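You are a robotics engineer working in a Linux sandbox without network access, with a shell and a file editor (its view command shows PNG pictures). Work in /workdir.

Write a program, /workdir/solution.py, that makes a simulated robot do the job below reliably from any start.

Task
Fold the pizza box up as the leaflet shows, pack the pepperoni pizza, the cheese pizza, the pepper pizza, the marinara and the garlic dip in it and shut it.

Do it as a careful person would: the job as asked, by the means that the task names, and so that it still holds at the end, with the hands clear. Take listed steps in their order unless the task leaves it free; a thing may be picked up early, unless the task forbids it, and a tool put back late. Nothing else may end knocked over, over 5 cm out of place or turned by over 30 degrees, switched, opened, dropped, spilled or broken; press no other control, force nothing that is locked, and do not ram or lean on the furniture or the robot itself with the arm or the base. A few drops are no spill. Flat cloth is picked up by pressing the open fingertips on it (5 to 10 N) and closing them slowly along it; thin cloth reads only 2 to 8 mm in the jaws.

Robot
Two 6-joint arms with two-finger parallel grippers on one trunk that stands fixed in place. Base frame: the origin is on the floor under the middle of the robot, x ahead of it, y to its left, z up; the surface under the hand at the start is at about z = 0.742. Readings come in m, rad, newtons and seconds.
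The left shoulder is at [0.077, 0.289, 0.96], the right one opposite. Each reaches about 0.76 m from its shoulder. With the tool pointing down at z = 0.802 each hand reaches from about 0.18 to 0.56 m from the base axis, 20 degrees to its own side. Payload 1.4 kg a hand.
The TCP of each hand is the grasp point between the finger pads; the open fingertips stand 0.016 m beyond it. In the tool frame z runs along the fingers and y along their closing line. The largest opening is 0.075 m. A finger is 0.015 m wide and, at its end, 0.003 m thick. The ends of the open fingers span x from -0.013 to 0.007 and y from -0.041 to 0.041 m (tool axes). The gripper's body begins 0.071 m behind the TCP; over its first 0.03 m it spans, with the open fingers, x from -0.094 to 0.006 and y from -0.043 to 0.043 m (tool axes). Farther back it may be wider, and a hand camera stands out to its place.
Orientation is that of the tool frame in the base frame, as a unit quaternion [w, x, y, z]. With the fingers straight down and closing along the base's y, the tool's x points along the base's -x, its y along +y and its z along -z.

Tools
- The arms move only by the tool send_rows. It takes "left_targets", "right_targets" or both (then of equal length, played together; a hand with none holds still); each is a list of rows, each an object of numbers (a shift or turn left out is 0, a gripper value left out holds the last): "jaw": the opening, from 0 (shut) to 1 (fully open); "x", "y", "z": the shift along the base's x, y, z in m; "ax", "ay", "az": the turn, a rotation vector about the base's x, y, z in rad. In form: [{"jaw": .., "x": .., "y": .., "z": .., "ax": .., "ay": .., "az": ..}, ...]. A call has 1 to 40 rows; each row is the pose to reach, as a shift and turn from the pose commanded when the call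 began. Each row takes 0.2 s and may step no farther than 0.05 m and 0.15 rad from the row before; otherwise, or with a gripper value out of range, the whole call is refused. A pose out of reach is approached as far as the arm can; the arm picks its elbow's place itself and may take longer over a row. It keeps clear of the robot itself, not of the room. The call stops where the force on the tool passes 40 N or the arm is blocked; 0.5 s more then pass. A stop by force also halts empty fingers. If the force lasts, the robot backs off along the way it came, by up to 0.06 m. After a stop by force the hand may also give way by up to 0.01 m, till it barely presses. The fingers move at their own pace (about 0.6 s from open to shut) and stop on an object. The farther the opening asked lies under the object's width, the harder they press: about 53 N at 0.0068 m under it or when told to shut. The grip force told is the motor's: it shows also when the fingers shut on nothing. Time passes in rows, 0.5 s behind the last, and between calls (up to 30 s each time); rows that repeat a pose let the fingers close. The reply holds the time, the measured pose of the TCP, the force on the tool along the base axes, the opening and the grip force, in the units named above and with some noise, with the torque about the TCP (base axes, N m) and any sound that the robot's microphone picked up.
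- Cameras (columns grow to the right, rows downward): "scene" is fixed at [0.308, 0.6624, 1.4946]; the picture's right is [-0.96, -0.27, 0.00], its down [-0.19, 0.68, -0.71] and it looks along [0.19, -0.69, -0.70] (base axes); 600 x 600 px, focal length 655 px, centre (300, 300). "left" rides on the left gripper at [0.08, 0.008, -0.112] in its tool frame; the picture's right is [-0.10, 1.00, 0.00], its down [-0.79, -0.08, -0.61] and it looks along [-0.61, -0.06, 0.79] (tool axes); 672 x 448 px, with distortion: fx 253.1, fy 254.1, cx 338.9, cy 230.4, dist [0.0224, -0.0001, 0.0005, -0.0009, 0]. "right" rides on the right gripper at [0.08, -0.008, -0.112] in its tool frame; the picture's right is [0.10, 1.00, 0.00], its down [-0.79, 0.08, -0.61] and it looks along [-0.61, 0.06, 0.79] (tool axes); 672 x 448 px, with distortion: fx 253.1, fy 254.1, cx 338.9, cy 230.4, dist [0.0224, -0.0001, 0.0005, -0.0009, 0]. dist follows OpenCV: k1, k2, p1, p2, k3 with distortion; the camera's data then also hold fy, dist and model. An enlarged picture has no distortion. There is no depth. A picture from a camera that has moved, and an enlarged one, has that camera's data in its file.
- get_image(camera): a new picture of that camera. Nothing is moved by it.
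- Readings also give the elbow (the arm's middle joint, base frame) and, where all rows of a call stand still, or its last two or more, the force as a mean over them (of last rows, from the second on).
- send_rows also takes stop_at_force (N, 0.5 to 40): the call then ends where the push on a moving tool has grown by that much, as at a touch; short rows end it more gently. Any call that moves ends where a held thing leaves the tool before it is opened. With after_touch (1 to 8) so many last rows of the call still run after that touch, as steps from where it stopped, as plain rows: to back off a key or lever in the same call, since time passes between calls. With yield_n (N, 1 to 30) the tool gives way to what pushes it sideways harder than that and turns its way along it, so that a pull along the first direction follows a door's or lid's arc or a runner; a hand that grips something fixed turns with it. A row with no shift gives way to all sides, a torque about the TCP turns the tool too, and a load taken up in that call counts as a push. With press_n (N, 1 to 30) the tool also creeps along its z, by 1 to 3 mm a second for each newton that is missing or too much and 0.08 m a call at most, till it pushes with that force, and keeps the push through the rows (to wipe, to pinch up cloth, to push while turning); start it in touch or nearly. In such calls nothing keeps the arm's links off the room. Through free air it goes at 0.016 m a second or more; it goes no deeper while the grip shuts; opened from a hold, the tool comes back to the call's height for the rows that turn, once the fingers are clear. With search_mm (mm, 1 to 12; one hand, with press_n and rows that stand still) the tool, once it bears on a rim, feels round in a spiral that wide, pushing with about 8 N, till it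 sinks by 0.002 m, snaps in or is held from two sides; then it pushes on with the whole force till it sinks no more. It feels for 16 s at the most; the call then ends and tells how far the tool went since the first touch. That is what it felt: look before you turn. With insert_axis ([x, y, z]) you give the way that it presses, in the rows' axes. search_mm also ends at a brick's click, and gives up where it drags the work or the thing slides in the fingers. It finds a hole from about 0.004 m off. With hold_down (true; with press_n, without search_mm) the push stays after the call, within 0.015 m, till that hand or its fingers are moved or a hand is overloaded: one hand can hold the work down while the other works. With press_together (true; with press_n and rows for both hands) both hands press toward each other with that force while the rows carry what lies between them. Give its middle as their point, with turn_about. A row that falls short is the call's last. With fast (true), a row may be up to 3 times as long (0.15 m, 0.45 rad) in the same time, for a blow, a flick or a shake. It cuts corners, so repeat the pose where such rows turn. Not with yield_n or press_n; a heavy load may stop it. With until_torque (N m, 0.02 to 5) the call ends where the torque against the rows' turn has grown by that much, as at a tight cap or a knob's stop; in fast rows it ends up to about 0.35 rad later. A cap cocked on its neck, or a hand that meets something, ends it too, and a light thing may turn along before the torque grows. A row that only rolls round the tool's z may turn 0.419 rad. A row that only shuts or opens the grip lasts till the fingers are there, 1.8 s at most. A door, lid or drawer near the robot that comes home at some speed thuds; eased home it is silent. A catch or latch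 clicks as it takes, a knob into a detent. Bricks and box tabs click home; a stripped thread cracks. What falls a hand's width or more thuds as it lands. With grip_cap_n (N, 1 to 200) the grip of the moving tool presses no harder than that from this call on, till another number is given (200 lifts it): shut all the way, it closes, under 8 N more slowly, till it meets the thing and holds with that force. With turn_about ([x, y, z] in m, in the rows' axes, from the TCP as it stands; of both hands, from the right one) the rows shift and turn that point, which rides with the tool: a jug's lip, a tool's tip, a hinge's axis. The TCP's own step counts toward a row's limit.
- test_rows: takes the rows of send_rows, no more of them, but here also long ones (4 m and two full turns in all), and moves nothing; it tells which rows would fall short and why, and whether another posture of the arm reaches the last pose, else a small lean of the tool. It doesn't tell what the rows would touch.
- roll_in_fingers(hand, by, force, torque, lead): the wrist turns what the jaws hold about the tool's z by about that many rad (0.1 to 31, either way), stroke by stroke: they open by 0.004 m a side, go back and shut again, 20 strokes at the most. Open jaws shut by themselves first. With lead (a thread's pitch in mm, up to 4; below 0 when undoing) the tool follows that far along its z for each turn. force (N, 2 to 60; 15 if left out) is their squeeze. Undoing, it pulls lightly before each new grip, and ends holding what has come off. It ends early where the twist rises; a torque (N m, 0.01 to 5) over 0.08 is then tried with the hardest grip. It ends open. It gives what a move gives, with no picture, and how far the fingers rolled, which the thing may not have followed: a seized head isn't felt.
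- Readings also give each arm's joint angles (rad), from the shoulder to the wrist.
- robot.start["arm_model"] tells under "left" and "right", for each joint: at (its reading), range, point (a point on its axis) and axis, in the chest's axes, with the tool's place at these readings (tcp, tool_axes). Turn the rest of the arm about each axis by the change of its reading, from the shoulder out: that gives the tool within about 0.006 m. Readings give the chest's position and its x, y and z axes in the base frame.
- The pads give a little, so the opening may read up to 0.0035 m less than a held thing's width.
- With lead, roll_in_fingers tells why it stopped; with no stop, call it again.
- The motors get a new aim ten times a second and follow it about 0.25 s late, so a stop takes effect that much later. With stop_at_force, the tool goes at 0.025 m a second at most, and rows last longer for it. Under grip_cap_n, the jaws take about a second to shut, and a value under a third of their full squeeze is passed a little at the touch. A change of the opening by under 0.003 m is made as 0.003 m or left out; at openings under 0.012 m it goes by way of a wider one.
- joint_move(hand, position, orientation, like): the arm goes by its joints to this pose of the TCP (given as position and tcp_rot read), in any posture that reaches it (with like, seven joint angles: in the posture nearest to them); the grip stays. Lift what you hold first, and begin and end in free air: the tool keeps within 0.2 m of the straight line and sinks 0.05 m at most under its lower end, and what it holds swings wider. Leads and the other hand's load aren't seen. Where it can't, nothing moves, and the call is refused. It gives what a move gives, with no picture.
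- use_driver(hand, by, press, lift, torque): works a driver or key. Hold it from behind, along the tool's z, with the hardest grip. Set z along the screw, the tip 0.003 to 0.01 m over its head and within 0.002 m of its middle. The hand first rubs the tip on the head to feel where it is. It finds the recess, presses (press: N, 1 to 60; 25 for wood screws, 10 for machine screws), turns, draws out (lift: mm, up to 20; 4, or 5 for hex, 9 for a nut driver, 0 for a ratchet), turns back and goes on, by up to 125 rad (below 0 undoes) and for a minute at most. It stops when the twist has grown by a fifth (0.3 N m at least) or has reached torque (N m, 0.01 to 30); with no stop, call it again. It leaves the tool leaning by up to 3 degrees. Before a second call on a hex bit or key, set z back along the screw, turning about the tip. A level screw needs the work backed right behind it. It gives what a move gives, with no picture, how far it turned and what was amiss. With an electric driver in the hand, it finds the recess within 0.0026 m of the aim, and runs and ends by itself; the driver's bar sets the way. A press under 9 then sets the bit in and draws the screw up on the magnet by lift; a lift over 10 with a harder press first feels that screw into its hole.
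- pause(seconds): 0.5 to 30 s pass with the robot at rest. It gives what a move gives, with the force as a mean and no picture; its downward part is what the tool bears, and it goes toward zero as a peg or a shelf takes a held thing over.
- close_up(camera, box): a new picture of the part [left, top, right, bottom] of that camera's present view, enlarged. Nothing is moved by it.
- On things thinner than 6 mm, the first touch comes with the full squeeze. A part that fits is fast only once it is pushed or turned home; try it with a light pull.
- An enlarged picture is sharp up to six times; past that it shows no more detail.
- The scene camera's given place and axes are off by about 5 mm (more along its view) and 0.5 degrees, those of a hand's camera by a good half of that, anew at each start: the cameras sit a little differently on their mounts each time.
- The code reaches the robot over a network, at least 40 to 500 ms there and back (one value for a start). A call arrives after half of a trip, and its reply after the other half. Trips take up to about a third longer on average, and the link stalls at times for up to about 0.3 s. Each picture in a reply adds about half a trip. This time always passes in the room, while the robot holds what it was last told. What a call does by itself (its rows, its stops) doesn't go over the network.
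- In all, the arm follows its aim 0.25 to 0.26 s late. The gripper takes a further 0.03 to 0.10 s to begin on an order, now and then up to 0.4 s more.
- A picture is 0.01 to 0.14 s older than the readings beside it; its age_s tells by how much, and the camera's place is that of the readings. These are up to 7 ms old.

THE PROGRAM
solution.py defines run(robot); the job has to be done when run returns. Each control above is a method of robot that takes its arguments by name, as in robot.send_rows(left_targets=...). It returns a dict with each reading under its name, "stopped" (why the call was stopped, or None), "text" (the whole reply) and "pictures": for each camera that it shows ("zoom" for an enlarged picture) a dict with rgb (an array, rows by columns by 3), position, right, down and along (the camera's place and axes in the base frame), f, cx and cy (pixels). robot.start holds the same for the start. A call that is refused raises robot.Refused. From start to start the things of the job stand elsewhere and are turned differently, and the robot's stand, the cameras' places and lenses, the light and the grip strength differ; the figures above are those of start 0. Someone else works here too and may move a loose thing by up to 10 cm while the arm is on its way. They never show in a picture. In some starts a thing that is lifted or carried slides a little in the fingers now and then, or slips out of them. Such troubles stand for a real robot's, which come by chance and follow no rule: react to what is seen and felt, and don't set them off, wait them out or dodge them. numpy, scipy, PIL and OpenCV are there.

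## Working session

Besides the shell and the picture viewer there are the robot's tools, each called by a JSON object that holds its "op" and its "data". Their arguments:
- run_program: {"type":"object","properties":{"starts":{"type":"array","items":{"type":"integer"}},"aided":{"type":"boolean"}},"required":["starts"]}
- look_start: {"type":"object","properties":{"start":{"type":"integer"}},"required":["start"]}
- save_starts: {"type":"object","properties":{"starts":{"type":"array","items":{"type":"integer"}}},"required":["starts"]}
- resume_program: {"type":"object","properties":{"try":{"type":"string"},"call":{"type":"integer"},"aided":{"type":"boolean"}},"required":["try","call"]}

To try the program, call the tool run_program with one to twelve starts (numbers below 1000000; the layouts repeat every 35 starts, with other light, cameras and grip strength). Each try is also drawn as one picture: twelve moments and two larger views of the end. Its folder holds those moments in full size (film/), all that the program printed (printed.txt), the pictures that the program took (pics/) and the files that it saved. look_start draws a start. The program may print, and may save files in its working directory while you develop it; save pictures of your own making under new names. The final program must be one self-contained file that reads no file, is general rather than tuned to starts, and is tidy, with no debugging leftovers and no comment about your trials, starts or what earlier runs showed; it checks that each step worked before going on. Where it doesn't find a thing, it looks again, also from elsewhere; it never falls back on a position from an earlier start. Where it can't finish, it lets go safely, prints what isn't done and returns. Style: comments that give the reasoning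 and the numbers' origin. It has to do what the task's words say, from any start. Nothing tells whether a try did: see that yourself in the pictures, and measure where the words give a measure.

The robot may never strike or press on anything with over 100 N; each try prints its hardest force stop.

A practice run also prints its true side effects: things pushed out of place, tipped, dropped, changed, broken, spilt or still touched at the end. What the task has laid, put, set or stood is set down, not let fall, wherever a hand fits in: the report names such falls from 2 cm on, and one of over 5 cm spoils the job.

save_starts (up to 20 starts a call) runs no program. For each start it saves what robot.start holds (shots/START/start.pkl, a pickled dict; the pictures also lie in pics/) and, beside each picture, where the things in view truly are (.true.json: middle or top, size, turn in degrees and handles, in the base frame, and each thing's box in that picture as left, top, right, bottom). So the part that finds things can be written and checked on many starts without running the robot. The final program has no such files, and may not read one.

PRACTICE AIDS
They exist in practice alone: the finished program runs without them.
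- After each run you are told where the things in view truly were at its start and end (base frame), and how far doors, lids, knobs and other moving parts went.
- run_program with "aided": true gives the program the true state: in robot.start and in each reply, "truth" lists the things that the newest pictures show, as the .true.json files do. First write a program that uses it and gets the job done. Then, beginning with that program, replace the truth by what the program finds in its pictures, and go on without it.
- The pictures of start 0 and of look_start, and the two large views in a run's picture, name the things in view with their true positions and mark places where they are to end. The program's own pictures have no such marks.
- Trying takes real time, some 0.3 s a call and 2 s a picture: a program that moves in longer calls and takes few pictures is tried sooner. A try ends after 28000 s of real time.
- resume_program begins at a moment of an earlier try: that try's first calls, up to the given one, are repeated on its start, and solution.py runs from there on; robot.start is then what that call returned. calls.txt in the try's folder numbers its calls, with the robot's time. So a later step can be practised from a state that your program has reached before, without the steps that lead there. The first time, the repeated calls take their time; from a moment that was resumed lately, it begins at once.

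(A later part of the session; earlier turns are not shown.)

```bash
cd /workdir && wc -l src/*.py && cat exp.py && cat mk dry last
```

```text
   79 src/01_geom.py
  119 src/02_box.py
   62 src/03_arm.py
   82 src/04_solids.py
   75 src/05_view.py
  303 src/06_belief.py
   46 src/07_find.py
  392 src/08_motion.py
  147 src/09_fold.py
  190 src/10_front.py
   70 src/11_lid.py
   80 src/dev.py
 1645 total
@guarded
def run(robot):
    cell=begin(robot,'/workdir/m.pkl');b=cell.belief
    slide_box(cell,270)
    for side in HANDS: fold_flap(cell,side+' flap',155,(0,-15,15),{})
    mark(cell,'wings')
    slide_box(cell,360);mark(cell,'slid')
    raise_lid(cell);mark(cell,'raised')
    fold_lip(cell);mark(cell,'lip')
    h=shut_lid(cell);mark(cell,'tucked')
#!/bin/bash
# mk exp.py : builds a development solution.py
cd /workdir; cat src/[0-9]*.py src/dev.py ${1:-exp.py} > solution.py; python3 -c "import ast;ast.parse(open('solution.py').read())"
#!/bin/bash
# dry : runs exp.py offline from m.pkl
cd /workdir; python3 -c "
exec(open('tools/off.py').read())
guarded=lambda f:f
begin=lambda r,f=None:resumed(f)
exec(open('exp.py').read());run(None)" 2>&1 | grep -v '^    [a-z~^]\|^  File\|^      '
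#!/bin/bash
# last [cols scale glob...] : prints the newest run's log and makes v/m.png
cd /workdir; d=$(ls -dt runs/* | head -1); echo $d; grep -v "^out of reach" $d/log.txt | cut -c1-200 | head -${N:-70}; grep -c "^out of reach" $d/log.txt; cat $d/printed.txt; rm -f v/m.png
if [ -n "$1" ]; then c=$1; s=$2; shift 2; python3 tools/mont.py v/m.png $c $s $(for g in "$@"; do ls $d/$g; done); fi
```

```bash
cd /workdir && cat src/01_geom.py src/02_box.py src/03_arm.py src/04_solids.py
```

```text
import itertools
import re
from collections import namedtuple
from functools import partial

import cv2
import numpy as np
from scipy.ndimage import map_coordinates
from scipy.spatial import ConvexHull, cKDTree
from scipy.spatial.transform import Rotation

# Lengths are in millimetres and angles in degrees throughout, except for joint angles and
# rotation vectors (rad). Poses are 4 x 4 matrices. Only the calls to the robot use metres.

HANDS = ("left", "right")


def turn(vector):
    return Rotation.from_rotvec(vector).as_matrix()


def rotvec(matrix):
    return Rotation.from_matrix(matrix).as_rotvec()


def rx(degrees):
    return turn([np.radians(degrees), 0, 0])


def ry(degrees):
    return turn([0, np.radians(degrees), 0])


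def rz(degrees):
    return turn([0, 0, np.radians(degrees)])


def sin(degrees):
    return np.sin(np.radians(degrees))


def cos(degrees):
    return np.cos(np.radians(degrees))


def unit(vector):
    vector = np.asarray(vector, float)
    return vector / np.maximum(np.linalg.norm(vector, axis=-1, keepdims=True), 1e-9)


def pose(position=(0, 0, 0), rotation=np.eye(3)):
    matrix = np.eye(4)
    matrix[:3, :3], matrix[:3, 3] = rotation, position
    return matrix


def inverse(matrix):
    return pose(-matrix[:3, 3] @ matrix[:3, :3], matrix[:3, :3].T)


def apply(matrix, points):
    return np.asarray(points, float) @ matrix[:3, :3].T + matrix[:3, 3]


def about(point, vector):
    """The turn by a rotation vector about an axis through a point."""
    rotation = turn(vector)
    return pose(point - rotation @ point, rotation)


def between(first, last, share):
    swing = rotvec(last[:3, :3] @ first[:3, :3].T)
    return pose(first[:3, 3] + share * (last[:3, 3] - first[:3, 3]), turn(share * swing) @ first[:3, :3])


def read_pose(reading, hand):
    w, x, y, z = reading[hand + "_tcp_rot"]
    return pose(1000 * np.array(reading[hand + "_position"]), Rotation.from_quat([x, y, z, w]).as_matrix())


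# ---------------------------------------------------------------------------------------------
# The box. Its frame lies in the middle of the base, half way through the card, with x toward
# the lid and y to the left. The outlines are those of the flat blank, measured from above.
# ---------------------------------------------------------------------------------------------

CARD = 3.0
HALF_X, HALF_Y = 76.5, 91.5    # the creases round the base
WALL = 49.5                    # from a wall's crease to its upper edge
EAR_X = 73.5                   # the ears' creases


def mirrored(half):
    return half + [(x, -y) for x, y in reversed(half)]


def blank_panels():
    """name: (parent, a point of the crease, the crease's axis, convex outline)."""
    panels = {
        "base": (None, (0, 0), (0, 0), mirrored([(76.5, 91.5), (-76.5, 91.5)])),
        "front": ("base", (-76.5, 0), (0, 1), mirrored([(-76.5, 93.2), (-125.8, 93.2)])),
        "top": ("front", (-125.8, 0), (0, 1), mirrored([(-125.8, 89), (-132.5, 89)])),
        "inner": ("top", (-132.5, 0), (0, 1), mirrored([(-132.5, 89), (-179.3, 86)])),
        "back": ("base", (76.5, 0), (0, -1), mirrored([(126, 92), (76.5, 92)])),
        "lid": ("back", (126, 0), (0, -1), mirrored([(270, 88), (126, 88)])),
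        "lip": ("lid", (270, 0), (0, -1), mirrored([(313, 70.5), (270, 83.3)])),
    }
    for side, s in (("left", 1), ("right", -1)):
        ear = [(73.5, 95.3), (132, 95.3), (132, 129.2), (112, 139.2), (73.5, 139.2)]
        flap = [(134, 88), (136, 96.5), (141, 104), (149.5, 111.7), (163, 120.6), (179, 128.7),
                (248.5, 128.7), (265.5, 88)]
        panels[side] = ("base", (0, s * 91.5), (s, 0),
                        [(75, s * 91.5), (75, s * 141.2), (-75, s * 141.2), (-75, s * 91.5)])
        panels[side + " back ear"] = (side, (73.5, 0), (0, -1), [(x, s * y) for x, y in ear])
        panels[side + " front ear"] = (side, (-73.5, 0), (0, 1), [(-x, s * y) for x, y in ear])
        panels[side + " flap"] = ("lid", (0, s * 86.7), (s, 0), [(x, s * y) for x, y in flap])
    return panels


PANELS = blank_panels()
CREASES = [name for name in PANELS if name != "base"]


def panel_poses(angles):
    """For each panel, the motion that takes it from the flat blank to the folded box."""
    poses = {"base": np.eye(4)}
    for name in CREASES:
        parent, point, axis, _ = PANELS[name]
        poses[name] = poses[parent] @ about(np.r_[point, 0.0], np.radians(angles[name]) * np.r_[axis, 0.0])
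    return poses


def sides_of(outline):
    """Start, end and outward normal of each side of a convex outline."""
    start = np.array(outline, float)
    end = np.roll(start, -1, 0)
    normal = unit((end - start)[:, ::-1] * [1, -1])
    normal *= np.sign(np.sum(normal * (start - start.mean(0)), 1))[:, None]
    return start, end, normal


PANEL_SIDES = {name: sides_of(panel[3]) for name, panel in PANELS.items()}


def outside(name, points):
    """How far points of the blank's plane lie outside a panel (below 0 inside it)."""
    start, _, normal = PANEL_SIDES[name]
    return (points[..., :2] @ normal.T - np.sum(start * normal, 1)).max(-1)


def cut_edges(spacing=4.0):
    """Points along the blank's cut edges: their panel, place and outward normal."""
    found = []
    for name in PANELS:
        sides = list(zip(*PANEL_SIDES[name]))
        for s in (1, -1):
            if name == "base":
                start, end, normal = sides_of([(-72, s * 32), (-67.3, s * 32), (-67.3, s * 69), (-72, s * 69)])
                sides += zip(start, end, -normal)
        for start, end, normal in sides:
            count = max(1, int(np.linalg.norm(end - start) / spacing))
            for share in (np.arange(count) + 0.5) / count:
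                point = start + share * (end - start)
                if any(outside(other, point + 0.5 * normal) < 0 for other in PANELS if other != name):
                    continue
                if name == "inner" and normal[0] < -0.9 and 33 < abs(point[1]) < 68:
                    point = point + 3 * normal    # the two tabs
                found.append((list(PANELS).index(name), np.r_[point, 0], np.r_[normal, 0]))
    return [np.array(column) for column in zip(*found)]


EDGE_PANEL, EDGE_POINT, EDGE_NORMAL = cut_edges()


def carries(crease, panel):
    return panel is not None and (panel == crease or carries(crease, PANELS[panel][0]))


CARRIES = np.array([[carries(crease, panel) for panel in PANELS] for crease in PANELS])

def carried_edges(*creases):
    """Which edge points move with any of these creases."""
    return CARRIES[[list(PANELS).index(name) for name in creases]].any(0)[EDGE_PANEL]


def crease_frame(name, along=0.0):
    """A frame of the flat blank on a crease, by its panel's middle: x along it, y into the panel."""
    _, point, axis, outline = PANELS[name]
    x = np.r_[axis, 0.0]
    ends = np.array(outline) @ axis
    return pose(np.r_[point, 0] + x * (along + (ends.min() + ends.max()) / 2), np.c_[x, np.cross((0, 0, 1), x), (0, 0, 1)])


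def width_of(name):
    """From a panel's crease to its far edge."""
    outline = np.array(PANELS[name][3])
    return apply(inverse(crease_frame(name)), np.c_[outline, np.zeros(len(outline))])[:, 1].max()


# ---------------------------------------------------------------------------------------------
# The arms: a turning base, three parallel hinges, and two wrist joints whose axes meet.
# ---------------------------------------------------------------------------------------------

TIP = np.array([1.0, 0.0, 16.0])    # the middle of the fingertips' ends, in the tool frame


class Chain:
    """One arm's kinematics, from the robot's own description."""

    def __init__(self, start, hand):
        model = start["arm_model"][hand]
        real = [i for i, axis in enumerate(model["axis"]) if any(axis)]
        chest = pose(1000 * np.array(start["chest position"]), np.array(start["chest axes"]).T)
        self.limits = np.array(model["range"])[real]
        self.points = apply(chest, 1000 * np.array(model["point"])[real])
        self.axes = unit(np.array(model["axis"])[real] @ chest[:3, :3].T)
        self.tool = chest @ pose(1000 * np.array(model["tcp"]), turn(rotvec(np.array(model["tool_axes"]).T)))
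        # With all joints at zero the arm stands straight up and its axes lie along the base's.
        self.tool, self.points, axes = self.forward(-np.array(model["at"])[real])
        self.axes, self.tool[:3, :3] = axes.round(), self.tool[:3, :3].round()
        self.wrist = apply(inverse(self.tool), [self.points[5, 0], self.points[0, 1], self.points[5, 2]])

    def forward(self, joints):
        """The tool's pose, and a point and the direction of each joint's axis."""
        moved, points, axes = np.eye(4), [], []
        for point, axis, rotation in zip(self.points, self.axes, turn(self.axes * joints[:, None])):
            points.append(apply(moved, point))
            axes.append(moved[:3, :3] @ axis)
            moved = moved @ pose(point - rotation @ point, rotation)
        return moved @ self.tool, np.array(points), np.array(axes)

    def solve(self, tool):
        """Joint angles for a tool pose, elbow up. Beyond its reach the elbow comes out bent backward."""
        wrist = apply(tool, self.wrist) - self.points[0]
        bearing = np.arctan2(wrist[1], wrist[0])
        rotation = turn([0, 0, -bearing]) @ tool[:3, :3] @ self.tool[:3, :3].T
        pointing = rotation @ self.tool[:3, 2]
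        pitch = np.arctan2(pointing[0], pointing[2]) % (2 * np.pi)
        swing = np.arccos(np.clip(pointing @ self.tool[:3, 2], -1, 1))
        rest = turn(-swing * self.axes[4]) @ turn([0, -pitch, 0]) @ rotation
        # In the arm's plane, as complex numbers: the real part is up, the imaginary part outward.
        places = (self.points - self.points[0]) @ [1j, 0, 1]
        upper, fore = places[2] - places[1], places[3] - places[2]
        goal = wrist[2] + 1j * np.hypot(*wrist[:2]) - (places[5] - places[3]) * np.exp(1j * pitch) - places[1]
        stretch = (abs(goal) ** 2 - abs(upper) ** 2 - abs(fore) ** 2) / (2 * abs(upper * fore))
        elbow = (np.arccos(max(stretch, -1)) if stretch < 1 else -np.arccosh(stretch)) - np.angle(fore / upper)
        shoulder = np.angle(goal / (upper + fore * np.exp(1j * elbow)))
        return np.array([bearing * self.axes[0, 2], shoulder, elbow, pitch - shoulder - elbow, swing,
                         np.arctan2(rest[0, 2], rest[0, 0])])

    def within(self, joints):
        low, high = self.limits.T + [[0.01], [-0.01]]
        low[2] = np.radians(20)
        return np.clip(joints, low, high)

    def room(self, joints):
        """Degrees left before a joint's end, or before the elbow is straight (at 14 degrees)."""
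        return min(np.degrees(min((joints - self.limits[:, 0]).min(), (self.limits[:, 1] - joints).min())),
                   (np.degrees(joints[2]) - 14) / 3)



# ---------------------------------------------------------------------------------------------
# Convex solids, to tell what a camera can see and what a hand would meet.
# ---------------------------------------------------------------------------------------------

def solid(corners):
    """The planes (n, d) of the corners' hull: n . x + d < 0 inside."""
    return np.unique(ConvexHull(corners).equations.round(5), axis=0)


def lofted(*layers):
    """Corners in the tool frame, from layers (height over the fingertips, x from, to, y from, to)."""
    return np.array([(x, y, TIP[2] - h) for h, x0, x1, y0, y1 in layers for x in (x0, x1) for y in (y0, y1)])


# The gripper as measured in pictures from the side. A finger is a triangular plate: its edge on
# the camera's side is straight, the other slants at 45 degrees.
FINGER_PARTS = [lofted((0, -4.5, 6.5, 0, 2.2), (28, -32, 7, 0, 6.8)),
                lofted((28, -32, 7, 0, 6.8), (55, -62, 7, 1, 18.5)),
                lofted((55, -62, 7, 1, 18.5), (66, -94, 7, 2, 23.5), (83, -94, 7, 2, 23.5))]
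HAND_PARTS = [lofted((77, -94, 7, -43, 43), (105, -94, 7, -43, 43)),
              lofted((105, -72, -16, -28, 28), (210, -72, -16, -28, 28)),
              lofted((133, -16, 75, -12, 12), (143, -16, 75, -12, 12)),
              lofted((123, 72, 100, -20, 20), (153, 72, 100, -20, 20))]
FINGER_SOLIDS = {s: [solid(part * [1, s, 1]) for part in FINGER_PARTS] for s in (1, -1)}
HAND_SOLIDS = [solid(part) for part in HAND_PARTS]
PANEL_SOLIDS = [solid([(x, y, z) for x, y in panel[3] for z in (-CARD / 2, CARD / 2)]) for panel in PANELS.values()]


def wireframe(parts, spacing=14):
    """Points along the edges of eight-cornered parts."""
    return np.unique(np.vstack([np.linspace(part[i], part[i | bit], 2 + int(np.linalg.norm(part[i] - part[i | bit]) / spacing))
                                for part in parts for i in range(8) for bit in (1, 2, 4)]).round(2), axis=0)


FINGER_POINTS, HAND_POINTS = wireframe(FINGER_PARTS), wireframe(HAND_PARTS, 25)


def hand_points(gap):
    finger = FINGER_POINTS + (0, gap / 2, 0)
    return np.r_[finger, finger * (1, -1, 1), HAND_POINTS]


def block(low, high):
    return np.c_[np.r_[np.eye(3), -np.eye(3)], np.r_[-np.asarray(high, float), low]]


def hand_solids(tool, gap, with_camera=True):
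    """(pose, planes) of a gripper's parts."""
    parts = [(tool @ pose((0, s * gap / 2, 0)), planes) for s in (1, -1) for planes in FINGER_SOLIDS[s]]
    return parts + [(tool, planes) for planes in HAND_SOLIDS[:4 if with_camera else 2]]


def link_solids(points, axes):
    """(pose, planes) of square beams round an arm's links and its wrist motor."""
    wrist = points[5] + axes[5] * ((points[4] - points[5]) @ axes[5])
    parts = []
    for first, last, across in ((points[1], points[2], axes[1]), (points[2], points[3], axes[1]),
                                (points[3], wrist, axes[1]), (wrist, wrist + 60 * unit(points[4] - wrist), axes[1])):
        along = unit(last - first)
        frame = pose(first, np.c_[along, across, np.cross(along, across)])
        parts.append((frame, block((-40, -42, -42), (np.linalg.norm(last - first) + 40, 42, 42))))
    return parts


def hides(frame, planes, eye, points, margin):
    """Which of the lines from the eye to the points pass through a solid grown by a margin."""
    normals = planes[:, :3] @ frame[:3, :3].T
    gap = (eye - frame[:3, 3]) @ normals.T + planes[:, 3] - margin
    rate = (points - eye) @ normals.T
    crossing = -gap / np.where(np.abs(rate) < 1e-9, 1e-9, rate)
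    enter = np.where(rate <= -1e-9, crossing, 0).max(1, initial=0)
    leave = np.where(rate > -1e-9, crossing, 1).min(1, initial=1)
    return enter < leave

def distance_to(solids):
    """A function that tells how near any of its points comes to any of the (pose, planes)."""
    planes = np.vstack([planes @ inverse(frame) for frame, planes in solids])
    firsts = np.cumsum([0] + [len(planes) for _, planes in solids[:-1]])
    return lambda points: np.maximum.reduceat(points @ planes[:, :3].T + planes[:, 3], firsts, axis=1).min()
```

```bash
cd /workdir && cat src/08_motion.py
```

```text
# ---------------------------------------------------------------------------------------------
# Moving. The joints are springs with friction, so the command has to lead the wanted path by
# the friction's dead band, and a push is made by leading it farther still.
# ---------------------------------------------------------------------------------------------

OPEN = 75.0
DOWN = np.diag([-1.0, 1.0, -1.0])    # fingers down, closing along y, camera toward the robot
DEAD_BAND = np.radians([0.27, 0.6, 0.52, 0.42, 0.42, 0.42])    # lag of each joint in free moves
STIFFNESS = np.array([80.0, 80, 80, 10, 10, 10])               # N m per rad
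OTHER = {"left": "right", "right": "left"}
# Spots of the blank where one hand may pin it to the table while the other one works.
ON_BASE = mirrored([(-25, 35), (5, 30), (30, 35)])
ON_RIDGE = mirrored([(-129, 76)])
ANYWHERE = mirrored([(-150, 70), (-105, 75), (0, 30), (105, 70), (170, 105), (235, 105)])

# One pose on a path: the tool's true pose, the opening, the fingertips' push (N) and twist (N m),
# whether the jaws squeeze what holds them that far apart, and the crease angles that differ by then.
NO_PUSH = np.zeros(6)
Step = namedtuple("Step", "tool gap push squeeze folds", defaults=[NO_PUSH, False, {}])


def fingers_at(frame, point, rotation=np.eye(3), gap=0.0, push=(0, 0, 0), **more):
    """The step that has the middle of the fingertips at a point of a frame, turned from straight down."""
    return Step(frame @ pose(point, rotation @ DOWN) @ pose(-TIP), gap, np.r_[frame[:3, :3] @ push, 0, 0, 0], **more)


def leaning(bearing, lean):
    """The turn that swings the fingertips from straight down toward a bearing."""
    return rz(bearing) @ ry(-lean) @ rz(-bearing)


def drawn_back(step, distance):
    return step._replace(tool=step.tool @ pose((0, 0, -distance)), push=NO_PUSH)


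def raised(step, height):
    return step._replace(tool=pose((0, 0, height)) @ step.tool, push=NO_PUSH)


def bearing_on(step, point, force):
    """The step with a push and twist that amount to this force at a point of what is held."""
    return step._replace(push=np.r_[force, np.cross(point - apply(step.tool, TIP), force) / 1000])


def blend(first, last, share):
    return last._replace(tool=between(first.tool, last.tool, share), gap=first.gap + share * (last.gap - first.gap),
                         push=first.push + share * (last.push - first.push))


def rows_between(first, last, speed):
    """How many rows of 0.2 s it takes; a radian counts as 200 mm and a newton as 2 mm."""
    way = max(np.linalg.norm(last.tool[:3, 3] - first.tool[:3, 3]), abs(last.gap - first.gap) / 2,
              200 * np.linalg.norm(rotvec(last.tool[:3, :3] @ first.tool[:3, :3].T)),
              2 * np.linalg.norm(last.push - first.push))
    return max(1, int(np.ceil(way / min(0.2 * speed, 24))))


class Trouble(Exception):
    """A step of the job didn't work."""


class Arm:
    """Turns paths of the true tool into the rows of one hand."""

    def __init__(self, hand, belief):
        self.hand, self.belief, self.chain = hand, belief, belief.chains[hand]
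        self.step = Step(belief.tool(hand), belief.gap(hand))
        self.take_over()

    def take_over(self):
        """Go on from where the arm is."""
        self.command = read_pose(self.belief.reading, self.hand)
        self.joints = self.belief.joints(self.hand)
        self.heading = np.zeros(6)    # from -1 to 1: the way that each joint last went
        self.step = self.step._replace(tool=self.belief.tool(self.hand), push=NO_PUSH)

    def aimed(self):
        """The present step, with the tool where the newest calibration puts it."""
        return self.step._replace(tool=self.belief.tool_at(self.hand, self.joints), folds={})

    def advance(self, step):
        """The pose to command for the next step."""
        joints = self.belief.joints_for(self.hand, step.tool)
        self.heading = np.clip(self.heading + (joints - self.joints) / np.radians(0.15), -1, 1)
        self.joints, self.step = joints, step
        tool, points, axes = self.chain.forward(joints)
        torque = np.cross(axes, apply(tool, TIP) - points) @ step.push[:3] / 1000 + axes @ step.push[3:]
        return self.chain.forward(self.chain.within(joints + self.heading * DEAD_BAND + torque / STIFFNESS))[0]

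    def lag(self):
        """From the fingertips to where they should be."""
        return apply(self.step.tool, TIP) - apply(self.belief.tool(self.hand), TIP)

    def push_for(self, shift):
        """The push that bends the arm by this much at the fingertips."""
        tool, points, axes = self.chain.forward(self.joints)
        levers = np.cross(axes, apply(tool, TIP) - points)
        return np.linalg.solve(levers.T / STIFFNESS @ levers / 1000 + 0.5 * np.eye(3), shift)

    def rows(self, steps):
        origin, rows = self.command, []
        for step in steps:
            target = self.advance(step)
            size = max(np.linalg.norm(target[:3, 3] - self.command[:3, 3]) / 49,    # a row's limits
                       np.linalg.norm(rotvec(target[:3, :3] @ self.command[:3, :3].T)) / 0.148)
            self.command = between(self.command, target, 1 / max(size, 1))
            values = np.r_[(self.command[:3, 3] - origin[:3, 3]) / 1000, rotvec(self.command[:3, :3] @ origin[:3, :3].T),
                           0 if step.squeeze else np.clip(step.gap / OPEN, 0, 1)]
            rows.append(dict(zip(("x", "y", "z", "ax", "ay", "az", "jaw"), values.tolist())))
        return rows


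class Planner:
    """Rates the paths of one hand by the room that they leave."""

    # The robot refuses to bring a hand nearer to its trunk than this.
    TRUNK = staticmethod(distance_to([(np.eye(4), block((-200, -450, 0), (168, 450, 868)))]
                                     + [(pose((60, y, 0)), block((-85, -85, 0), (85, 85, 1020))) for y in (300, -300)]))

    def __init__(self, cell, hand, touching=(), other_joints=(None,)):
        self.belief, self.hand, self.chain = cell.belief, hand, cell.belief.chains[hand]
        self.other = distance_to([part for joints in other_joints for part in self.belief.arm_solids(OTHER[hand], joints)])
        self.clutter = distance_to(cell.clutter)
        self.apart = np.array([name not in touching for name in PANELS])
        self.boxes, self.postures = {}, {}

    def joints(self, step):
        key = step.tool.tobytes()
        if key not in self.postures:
            self.postures[key] = self.belief.joints_for(self.hand, step.tool)
        return self.postures[key]

    def card(self, folds):
        """The distance to the panels that are not to be touched, and the points of their edges."""
        key = tuple((name, np.asarray(value).tobytes()) for name, value in folds.items())
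        if key not in self.boxes:
            frames = np.array(list(self.belief.panels(folds).values()))
            edges = np.einsum("nij,nj->ni", frames[EDGE_PANEL, :3, :3], EDGE_POINT) + frames[EDGE_PANEL, :3, 3]
            solids = [pair for pair, apart in zip(zip(frames, PANEL_SOLIDS), self.apart) if apart]
            self.boxes[key] = distance_to(solids), edges[self.apart[EDGE_PANEL]]
        return self.boxes[key]

    def cost(self, step, wanted=5.0):
        """0 where there is room on all sides; it grows with the square of what is lacking."""
        joints = self.joints(step)
        local = hand_points(step.gap)
        points = apply(step.tool, local)
        _, _, elbow, wrist, motor, _ = self.chain.forward(joints)[1]
        links = np.r_[np.linspace(elbow, wrist, 6), [motor]]
        robot = min(self.TRUNK(points), self.TRUNK(links) - 45, self.other(points) - 15, self.other(links) - 60)
        to_panels, edges = self.card(step.folds)
        card = min(to_panels(points), to_panels(links) - 45, distance_to(hand_solids(step.tool, step.gap))(edges))
        table = points[local[:, 2] < -10, 2].min() - self.belief["box"][2]
        shortfalls = (wanted - card, wanted - table, (15 - robot) / 5, 3 * (2 - robot), (wanted - self.clutter(points)) / 4)
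        return np.sum(np.maximum(shortfalls, 0) ** 2)

    def best(self, options, wanted=5.0):
        """Of (dislike, steps, result), the least sum of dislike and worst step, and its result."""
        ranked = []
        for dislike, steps, result in options:
            room = np.inf
            for step in (steps[0], *steps[:0:-1]):
                if room > 1.5:
                    room = min(room, self.chain.room(self.joints(step)))
            if room > 1.5:
                ranked.append((dislike + max(8 - room, 0) ** 2 / 4, steps, result))
        least, chosen = np.inf, None
        for dislike, steps, result in sorted(ranked, key=lambda entry: entry[0]):
            worst = 0
            for step in steps:
                if dislike + worst < least:
                    worst = max(worst, self.cost(step, wanted))
            if dislike + worst < least:
                least, chosen = dislike + worst, result
        return least, chosen


class Cell:
    """The robot with what it knows of the table."""

    TABLE_GUESS = 742.0    # from the task; the true height is found by the cameras
    TOO_TIGHT = 100.0      # the cost of a path that cuts 5 mm into the card

    def __init__(self, robot):
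        self.robot = robot
        self.belief = Belief(robot.start, {hand: Chain(robot.start, hand) for hand in HANDS})
        self.belief.state[self.belief.part["box"][2]] = self.TABLE_GUESS
        self.arms = {hand: Arm(hand, self.belief) for hand in HANDS}
        self.scene = View("scene", robot.start["pictures"]["scene"])
        self.clicks = 0
        self.lane = None    # the blank's first pose: the strip of table along it is known to be clear

    @property
    def clutter(self):
        """Beside the lane lie other things, none taller than the box's walls."""
        return [(self.lane, block((-300, y, -50), (500, y + 500, height))) for y, height in ((165, 30), (-655, 50))]

    def call(self, control, **arguments):
        reply = self.belief.reading = getattr(self.robot, control)(**arguments)
        self.clicks += " ".join(re.findall(r"heard:.*", reply["text"])).count("click")
        return reply

    def move(self, hand, steps, speed=120, rest=0, **options):
        """Take a hand through a list of steps at about this speed (mm/s), then rest so many rows."""
        arm, fine = self.arms[hand], []
        for first, last in zip([arm.aimed(), *steps], steps):
            count = rows_between(first, last, speed)
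            fine += [blend(first, last, (row + 1) / count) for row in range(count)]
        fine += fine[-1:] * rest
        if min(arm.chain.room(self.belief.joints_for(hand, step.tool)) for step in fine) < -3:
            raise Trouble(f"a path is out of the {hand} arm's reach")
        while fine:
            rows = arm.rows(fine[:40])
            reply = self.call("send_rows", **{hand + "_targets": rows}, **options)
            done = len(rows)
            if reply["stopped"]:
                arm.take_over()
                row = re.search(r"row (\d+)", reply["stopped"])
                # Card that turns between the jaws lets them close, which the robot takes for a loss.
                if not (row and "left the tool" in reply["stopped"]):
                    raise Trouble(reply["stopped"])
                done = max(1, int(row[1]))
            fine = fine[done:]

    def work(self, hand, steps, stride=6, most=12, **options):
        """Go through steps against an unknown resistance, adding the push that the lag calls for."""
        arm, extra = self.arms[hand], np.zeros(6)
        for first, last in zip([arm.aimed(), *steps], steps):
            count = int(np.ceil(np.linalg.norm(last.tool[:3, 3] - first.tool[:3, 3]) / stride + 0.1))
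            for row in range(count):
                step = blend(first, last, (row + 1) / count)
                for _ in range(3):
                    self.move(hand, [step._replace(push=step.push + extra)], speed=50, **options)
                    extra[:3] += 0.7 * arm.push_for(arm.lag())
                    extra *= most / max(np.linalg.norm(extra), most)
                    if np.linalg.norm(arm.lag()) < 4:
                        break
            show(self,hand,f'work {arm.step.push[:3]}')

    def go(self, hand, goal):
        """Take a hand through free air, along its joints, leaning the arm back as far as is needed."""
        arm, belief = self.arms[hand], self.belief
        first, last = arm.joints, belief.joints_for(hand, goal.tool)
        options = []
        for lift, spread in itertools.product((0, 6, 12, 20, 30, 42), (0, 20)):
            swerve = np.radians([-spread, -lift, 0, 0, 0, 0])
            corners = [first, first + swerve * (0, 1, 1, 1, 1, 1), (first + last) / 2 + swerve,
                       last + swerve * (0, 1, 1, 1, 1, 1), last]
            path = [joints for a, b in zip(corners, corners[1:])
                    for joints in np.linspace(a, b, 1 + int(np.ceil(np.linalg.norm((b - a) * (2, 2, 2, 1, 1, 1)) / 0.3)))[1:]]
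            steps = [goal._replace(tool=belief.tool_at(hand, joints), folds={}) for joints in path[:-1]] + [goal]
            options.append((0.1 * (lift + spread), steps, steps))
        _, steps = Planner(self, hand).best(options, wanted=15)
        if steps is None:
            raise Trouble(f"the {hand} arm finds no way")
        self.move(hand, steps, rest=1)

    def parking(self, hand):
        side = 1 if hand == "left" else -1
        return fingers_at(np.eye(4), (330, side * 380, self.TABLE_GUESS + 170), ry(-15), gap=40)

    def lift_off(self, hand):
        step = self.arms[hand].aimed()
        self.move(hand, [raised(step, 0), raised(step, 25)], speed=50)

    def park(self, hand):
        step, goal = self.arms[hand].aimed(), self.parking(hand)
        if step.push.any():    # it holds the box for the other hand, which came last and goes first
            self.park(OTHER[hand])
            self.lift_off(hand)
        if np.linalg.norm(step.tool[:3, 3] - goal.tool[:3, 3]) > 40:
            self.go(hand, goal)

    def pressing(self, spot, rotation):
        """The step that pins the box to the table, with shut fingers on this spot of it."""
        step = fingers_at(self.belief.box, spot, rotation, push=(0, 0, -15))
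        height = apply(self.belief.box, spot)[2] + CARD / 2 - apply(step.tool, hand_points(0))[:, 2].min()
        return step._replace(tool=raised(step, height).tool)

    def choose_hold(self, hand, spots, work):
        """The cost and the best way to pin the box down, clear of the steps of the other hand's work."""
        belief, options = self.belief, []
        frames = panel_poses(belief.angles)
        level = [name for name, frame in frames.items()
                 if np.abs(apply(frame, [(x, y, 0) for x, y in PANELS[name][3]])[:, 2]).max() < 6]
        level += ["front", "top", "inner", "left front ear", "right front ear"] * bool(belief["top"] > 70)
        spots = [apply(frames[name], (*spot, 0)) for spot in spots for name in level if outside(name, np.array(spot)) < 0]
        for spot, bearing, lean, heading in itertools.product(spots, range(-150, 151, 30), (15, 30, 45, 58), (-90, 0, 90, 180)):
            make = partial(self.pressing, spot, rz(bearing) @ ry(-lean) @ rz(heading))
            step = make()
            options.append((lean / 20, [raised(step, 25), *(step._replace(folds=other.folds) for other in work[::3])], make))
        return Planner(self, hand, level, [belief.joints_for(OTHER[hand], step.tool) for step in work[::3]]).best(options, 10)

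    def choose(self, options, touching=(), hands=HANDS, held=()):
        """The cost, hand and path that are best, the other hand being parked or holding the box down.

        The options are (dislike, function that makes a path's parts from the present belief).
        """
        options = [(dislike, [step for part in make() for step in part], make) for dislike, make in options]
        found = []
        for hand in hands:
            parked = self.belief.joints_for(OTHER[hand], self.parking(OTHER[hand]).tool)
            cost, make = Planner(self, hand, touching, [parked]).best(options)
            more, hold = self.choose_hold(OTHER[hand], held, sum(make(), [])) if held and make else (0, None)
            found.append((cost + more, hand, make, hold))
        return min(found, key=lambda entry: entry[0])

    def reach_for(self, options, touching=(), hands=HANDS, held=()):
        """Go to the start of the best path and look. Gives the hand, and the path as it should then be."""
        unmoved = False
        for _ in range(4):
            cost, hand, make, hold = self.choose(options, touching, hands, held)
            if cost > self.TOO_TIGHT:
                raise Trouble("no arm can get there")
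            note('chose',hand,f'{cost:.1f}',make.func.__name__,brief(make.args[1:]),hold and hold.args[0])
            place, other = self.belief["box"][:2], OTHER[hand]
            self.park(hand if hold else other)
            there = not hold or self.arrive(other, raised(hold(), 25), place, unmoved)
            if hold and there:
                self.move(other, [raised(hold(), 0), hold()], speed=50)
            if there and self.arrive(hand, make()[0][0], place, unmoved):
                return hand, make()
            self.belief.box_may_slide(8)
            self.inspect(hand)
            unmoved = np.linalg.norm(self.belief["box"][:2] - place) < 8
        raise Trouble("the box doesn't stay in its place")

    def arrive(self, hand, step, place, if_unseen):
        """Go to a step near the box, and tell whether the box is still in its place."""
        self.go(hand, step)
        self.belief.box_may_slide(2)
        if not self.belief.see_box(self.picture(hand), 0.6):
            return if_unseen
        return np.linalg.norm(self.belief["box"][:2] - place) < 8

    def check_pinch(self, hand):
        if not 1 < self.belief.gap(hand) < 9:
            raise Trouble(f"the {hand} hand has missed the card")

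    def wait(self, seconds):
        while seconds > 0:
            self.call("pause", seconds=float(np.clip(seconds, 0.5, 30)))
            seconds -= 30

    def picture(self, camera):
        return View(camera, self.robot.get_image(camera=camera)["pictures"][camera])

    def close_up(self, point, radius):
        """The scene camera's enlarged picture of a ball round a point."""
        scene = self.scene
        local = apply(inverse(scene.stated), point)
        half = min(scene.focal[0] * radius / local[2], scene.size[0] / 2)
        middle = np.clip(scene.project(local), half, scene.size - half)
        box = [int(value) for value in (*(middle - half), *(middle + half))]
        return View("scene", self.robot.close_up(camera="scene", box=box)["pictures"]["zoom"])

    def view_of(self, hand, point, distance, heading):
        """A hand camera's picture of a point, from as steeply above as the arm allows."""
        # The point is to show in the half of the picture that the gripper leaves free.
        camera, sight, options = (80, 0, -112), ry(-24)[:, 2], []
        for twist, bearing, lean in itertools.product(range(-90, 91, 30), range(-180, 180, 45), (5, 18, 32, 48)):
            rotation = leaning(bearing, lean) @ rz(twist) @ DOWN
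            step = Step(pose(point - rotation @ (distance * sight + camera), rotation), OPEN)
            options.append((6 * np.arccos(-rotation[2] @ sight) + abs(twist - heading) / 20, [step], step))
        _, step = Planner(self, hand).best(options, wanted=20)
        if step is None:
            raise Trouble(f"the {hand} hand finds no place to look from")
        self.go(hand, step)
        return self.picture(hand)

    def inspect(self, hand):
        """Look at the box from one place after another, till all its creases are known."""
        belief = self.belief
        self.park(OTHER[hand])
        for _ in range(3):
            seen = False
            for x, heading in ((0, 0), (60, 60), (0, -60), (150, -30)):
                seen |= belief.see_box(self.view_of(hand, apply(belief.box, (x, 0, 20)), 290, heading))
                if not (seen and belief.vague()):
                    break
            if seen:
                return
            self.park(hand)
            find_box(belief, self.picture("scene"))
        raise Trouble("the box isn't to be found")

    def tip(self, hand, finger=0):
        """Where a fingertip is in the box's frame."""
        tip = TIP + (0, finger * self.belief.gap(hand) / 2, 0)
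        return apply(inverse(self.belief.box) @ self.belief.tool(hand), tip)
```

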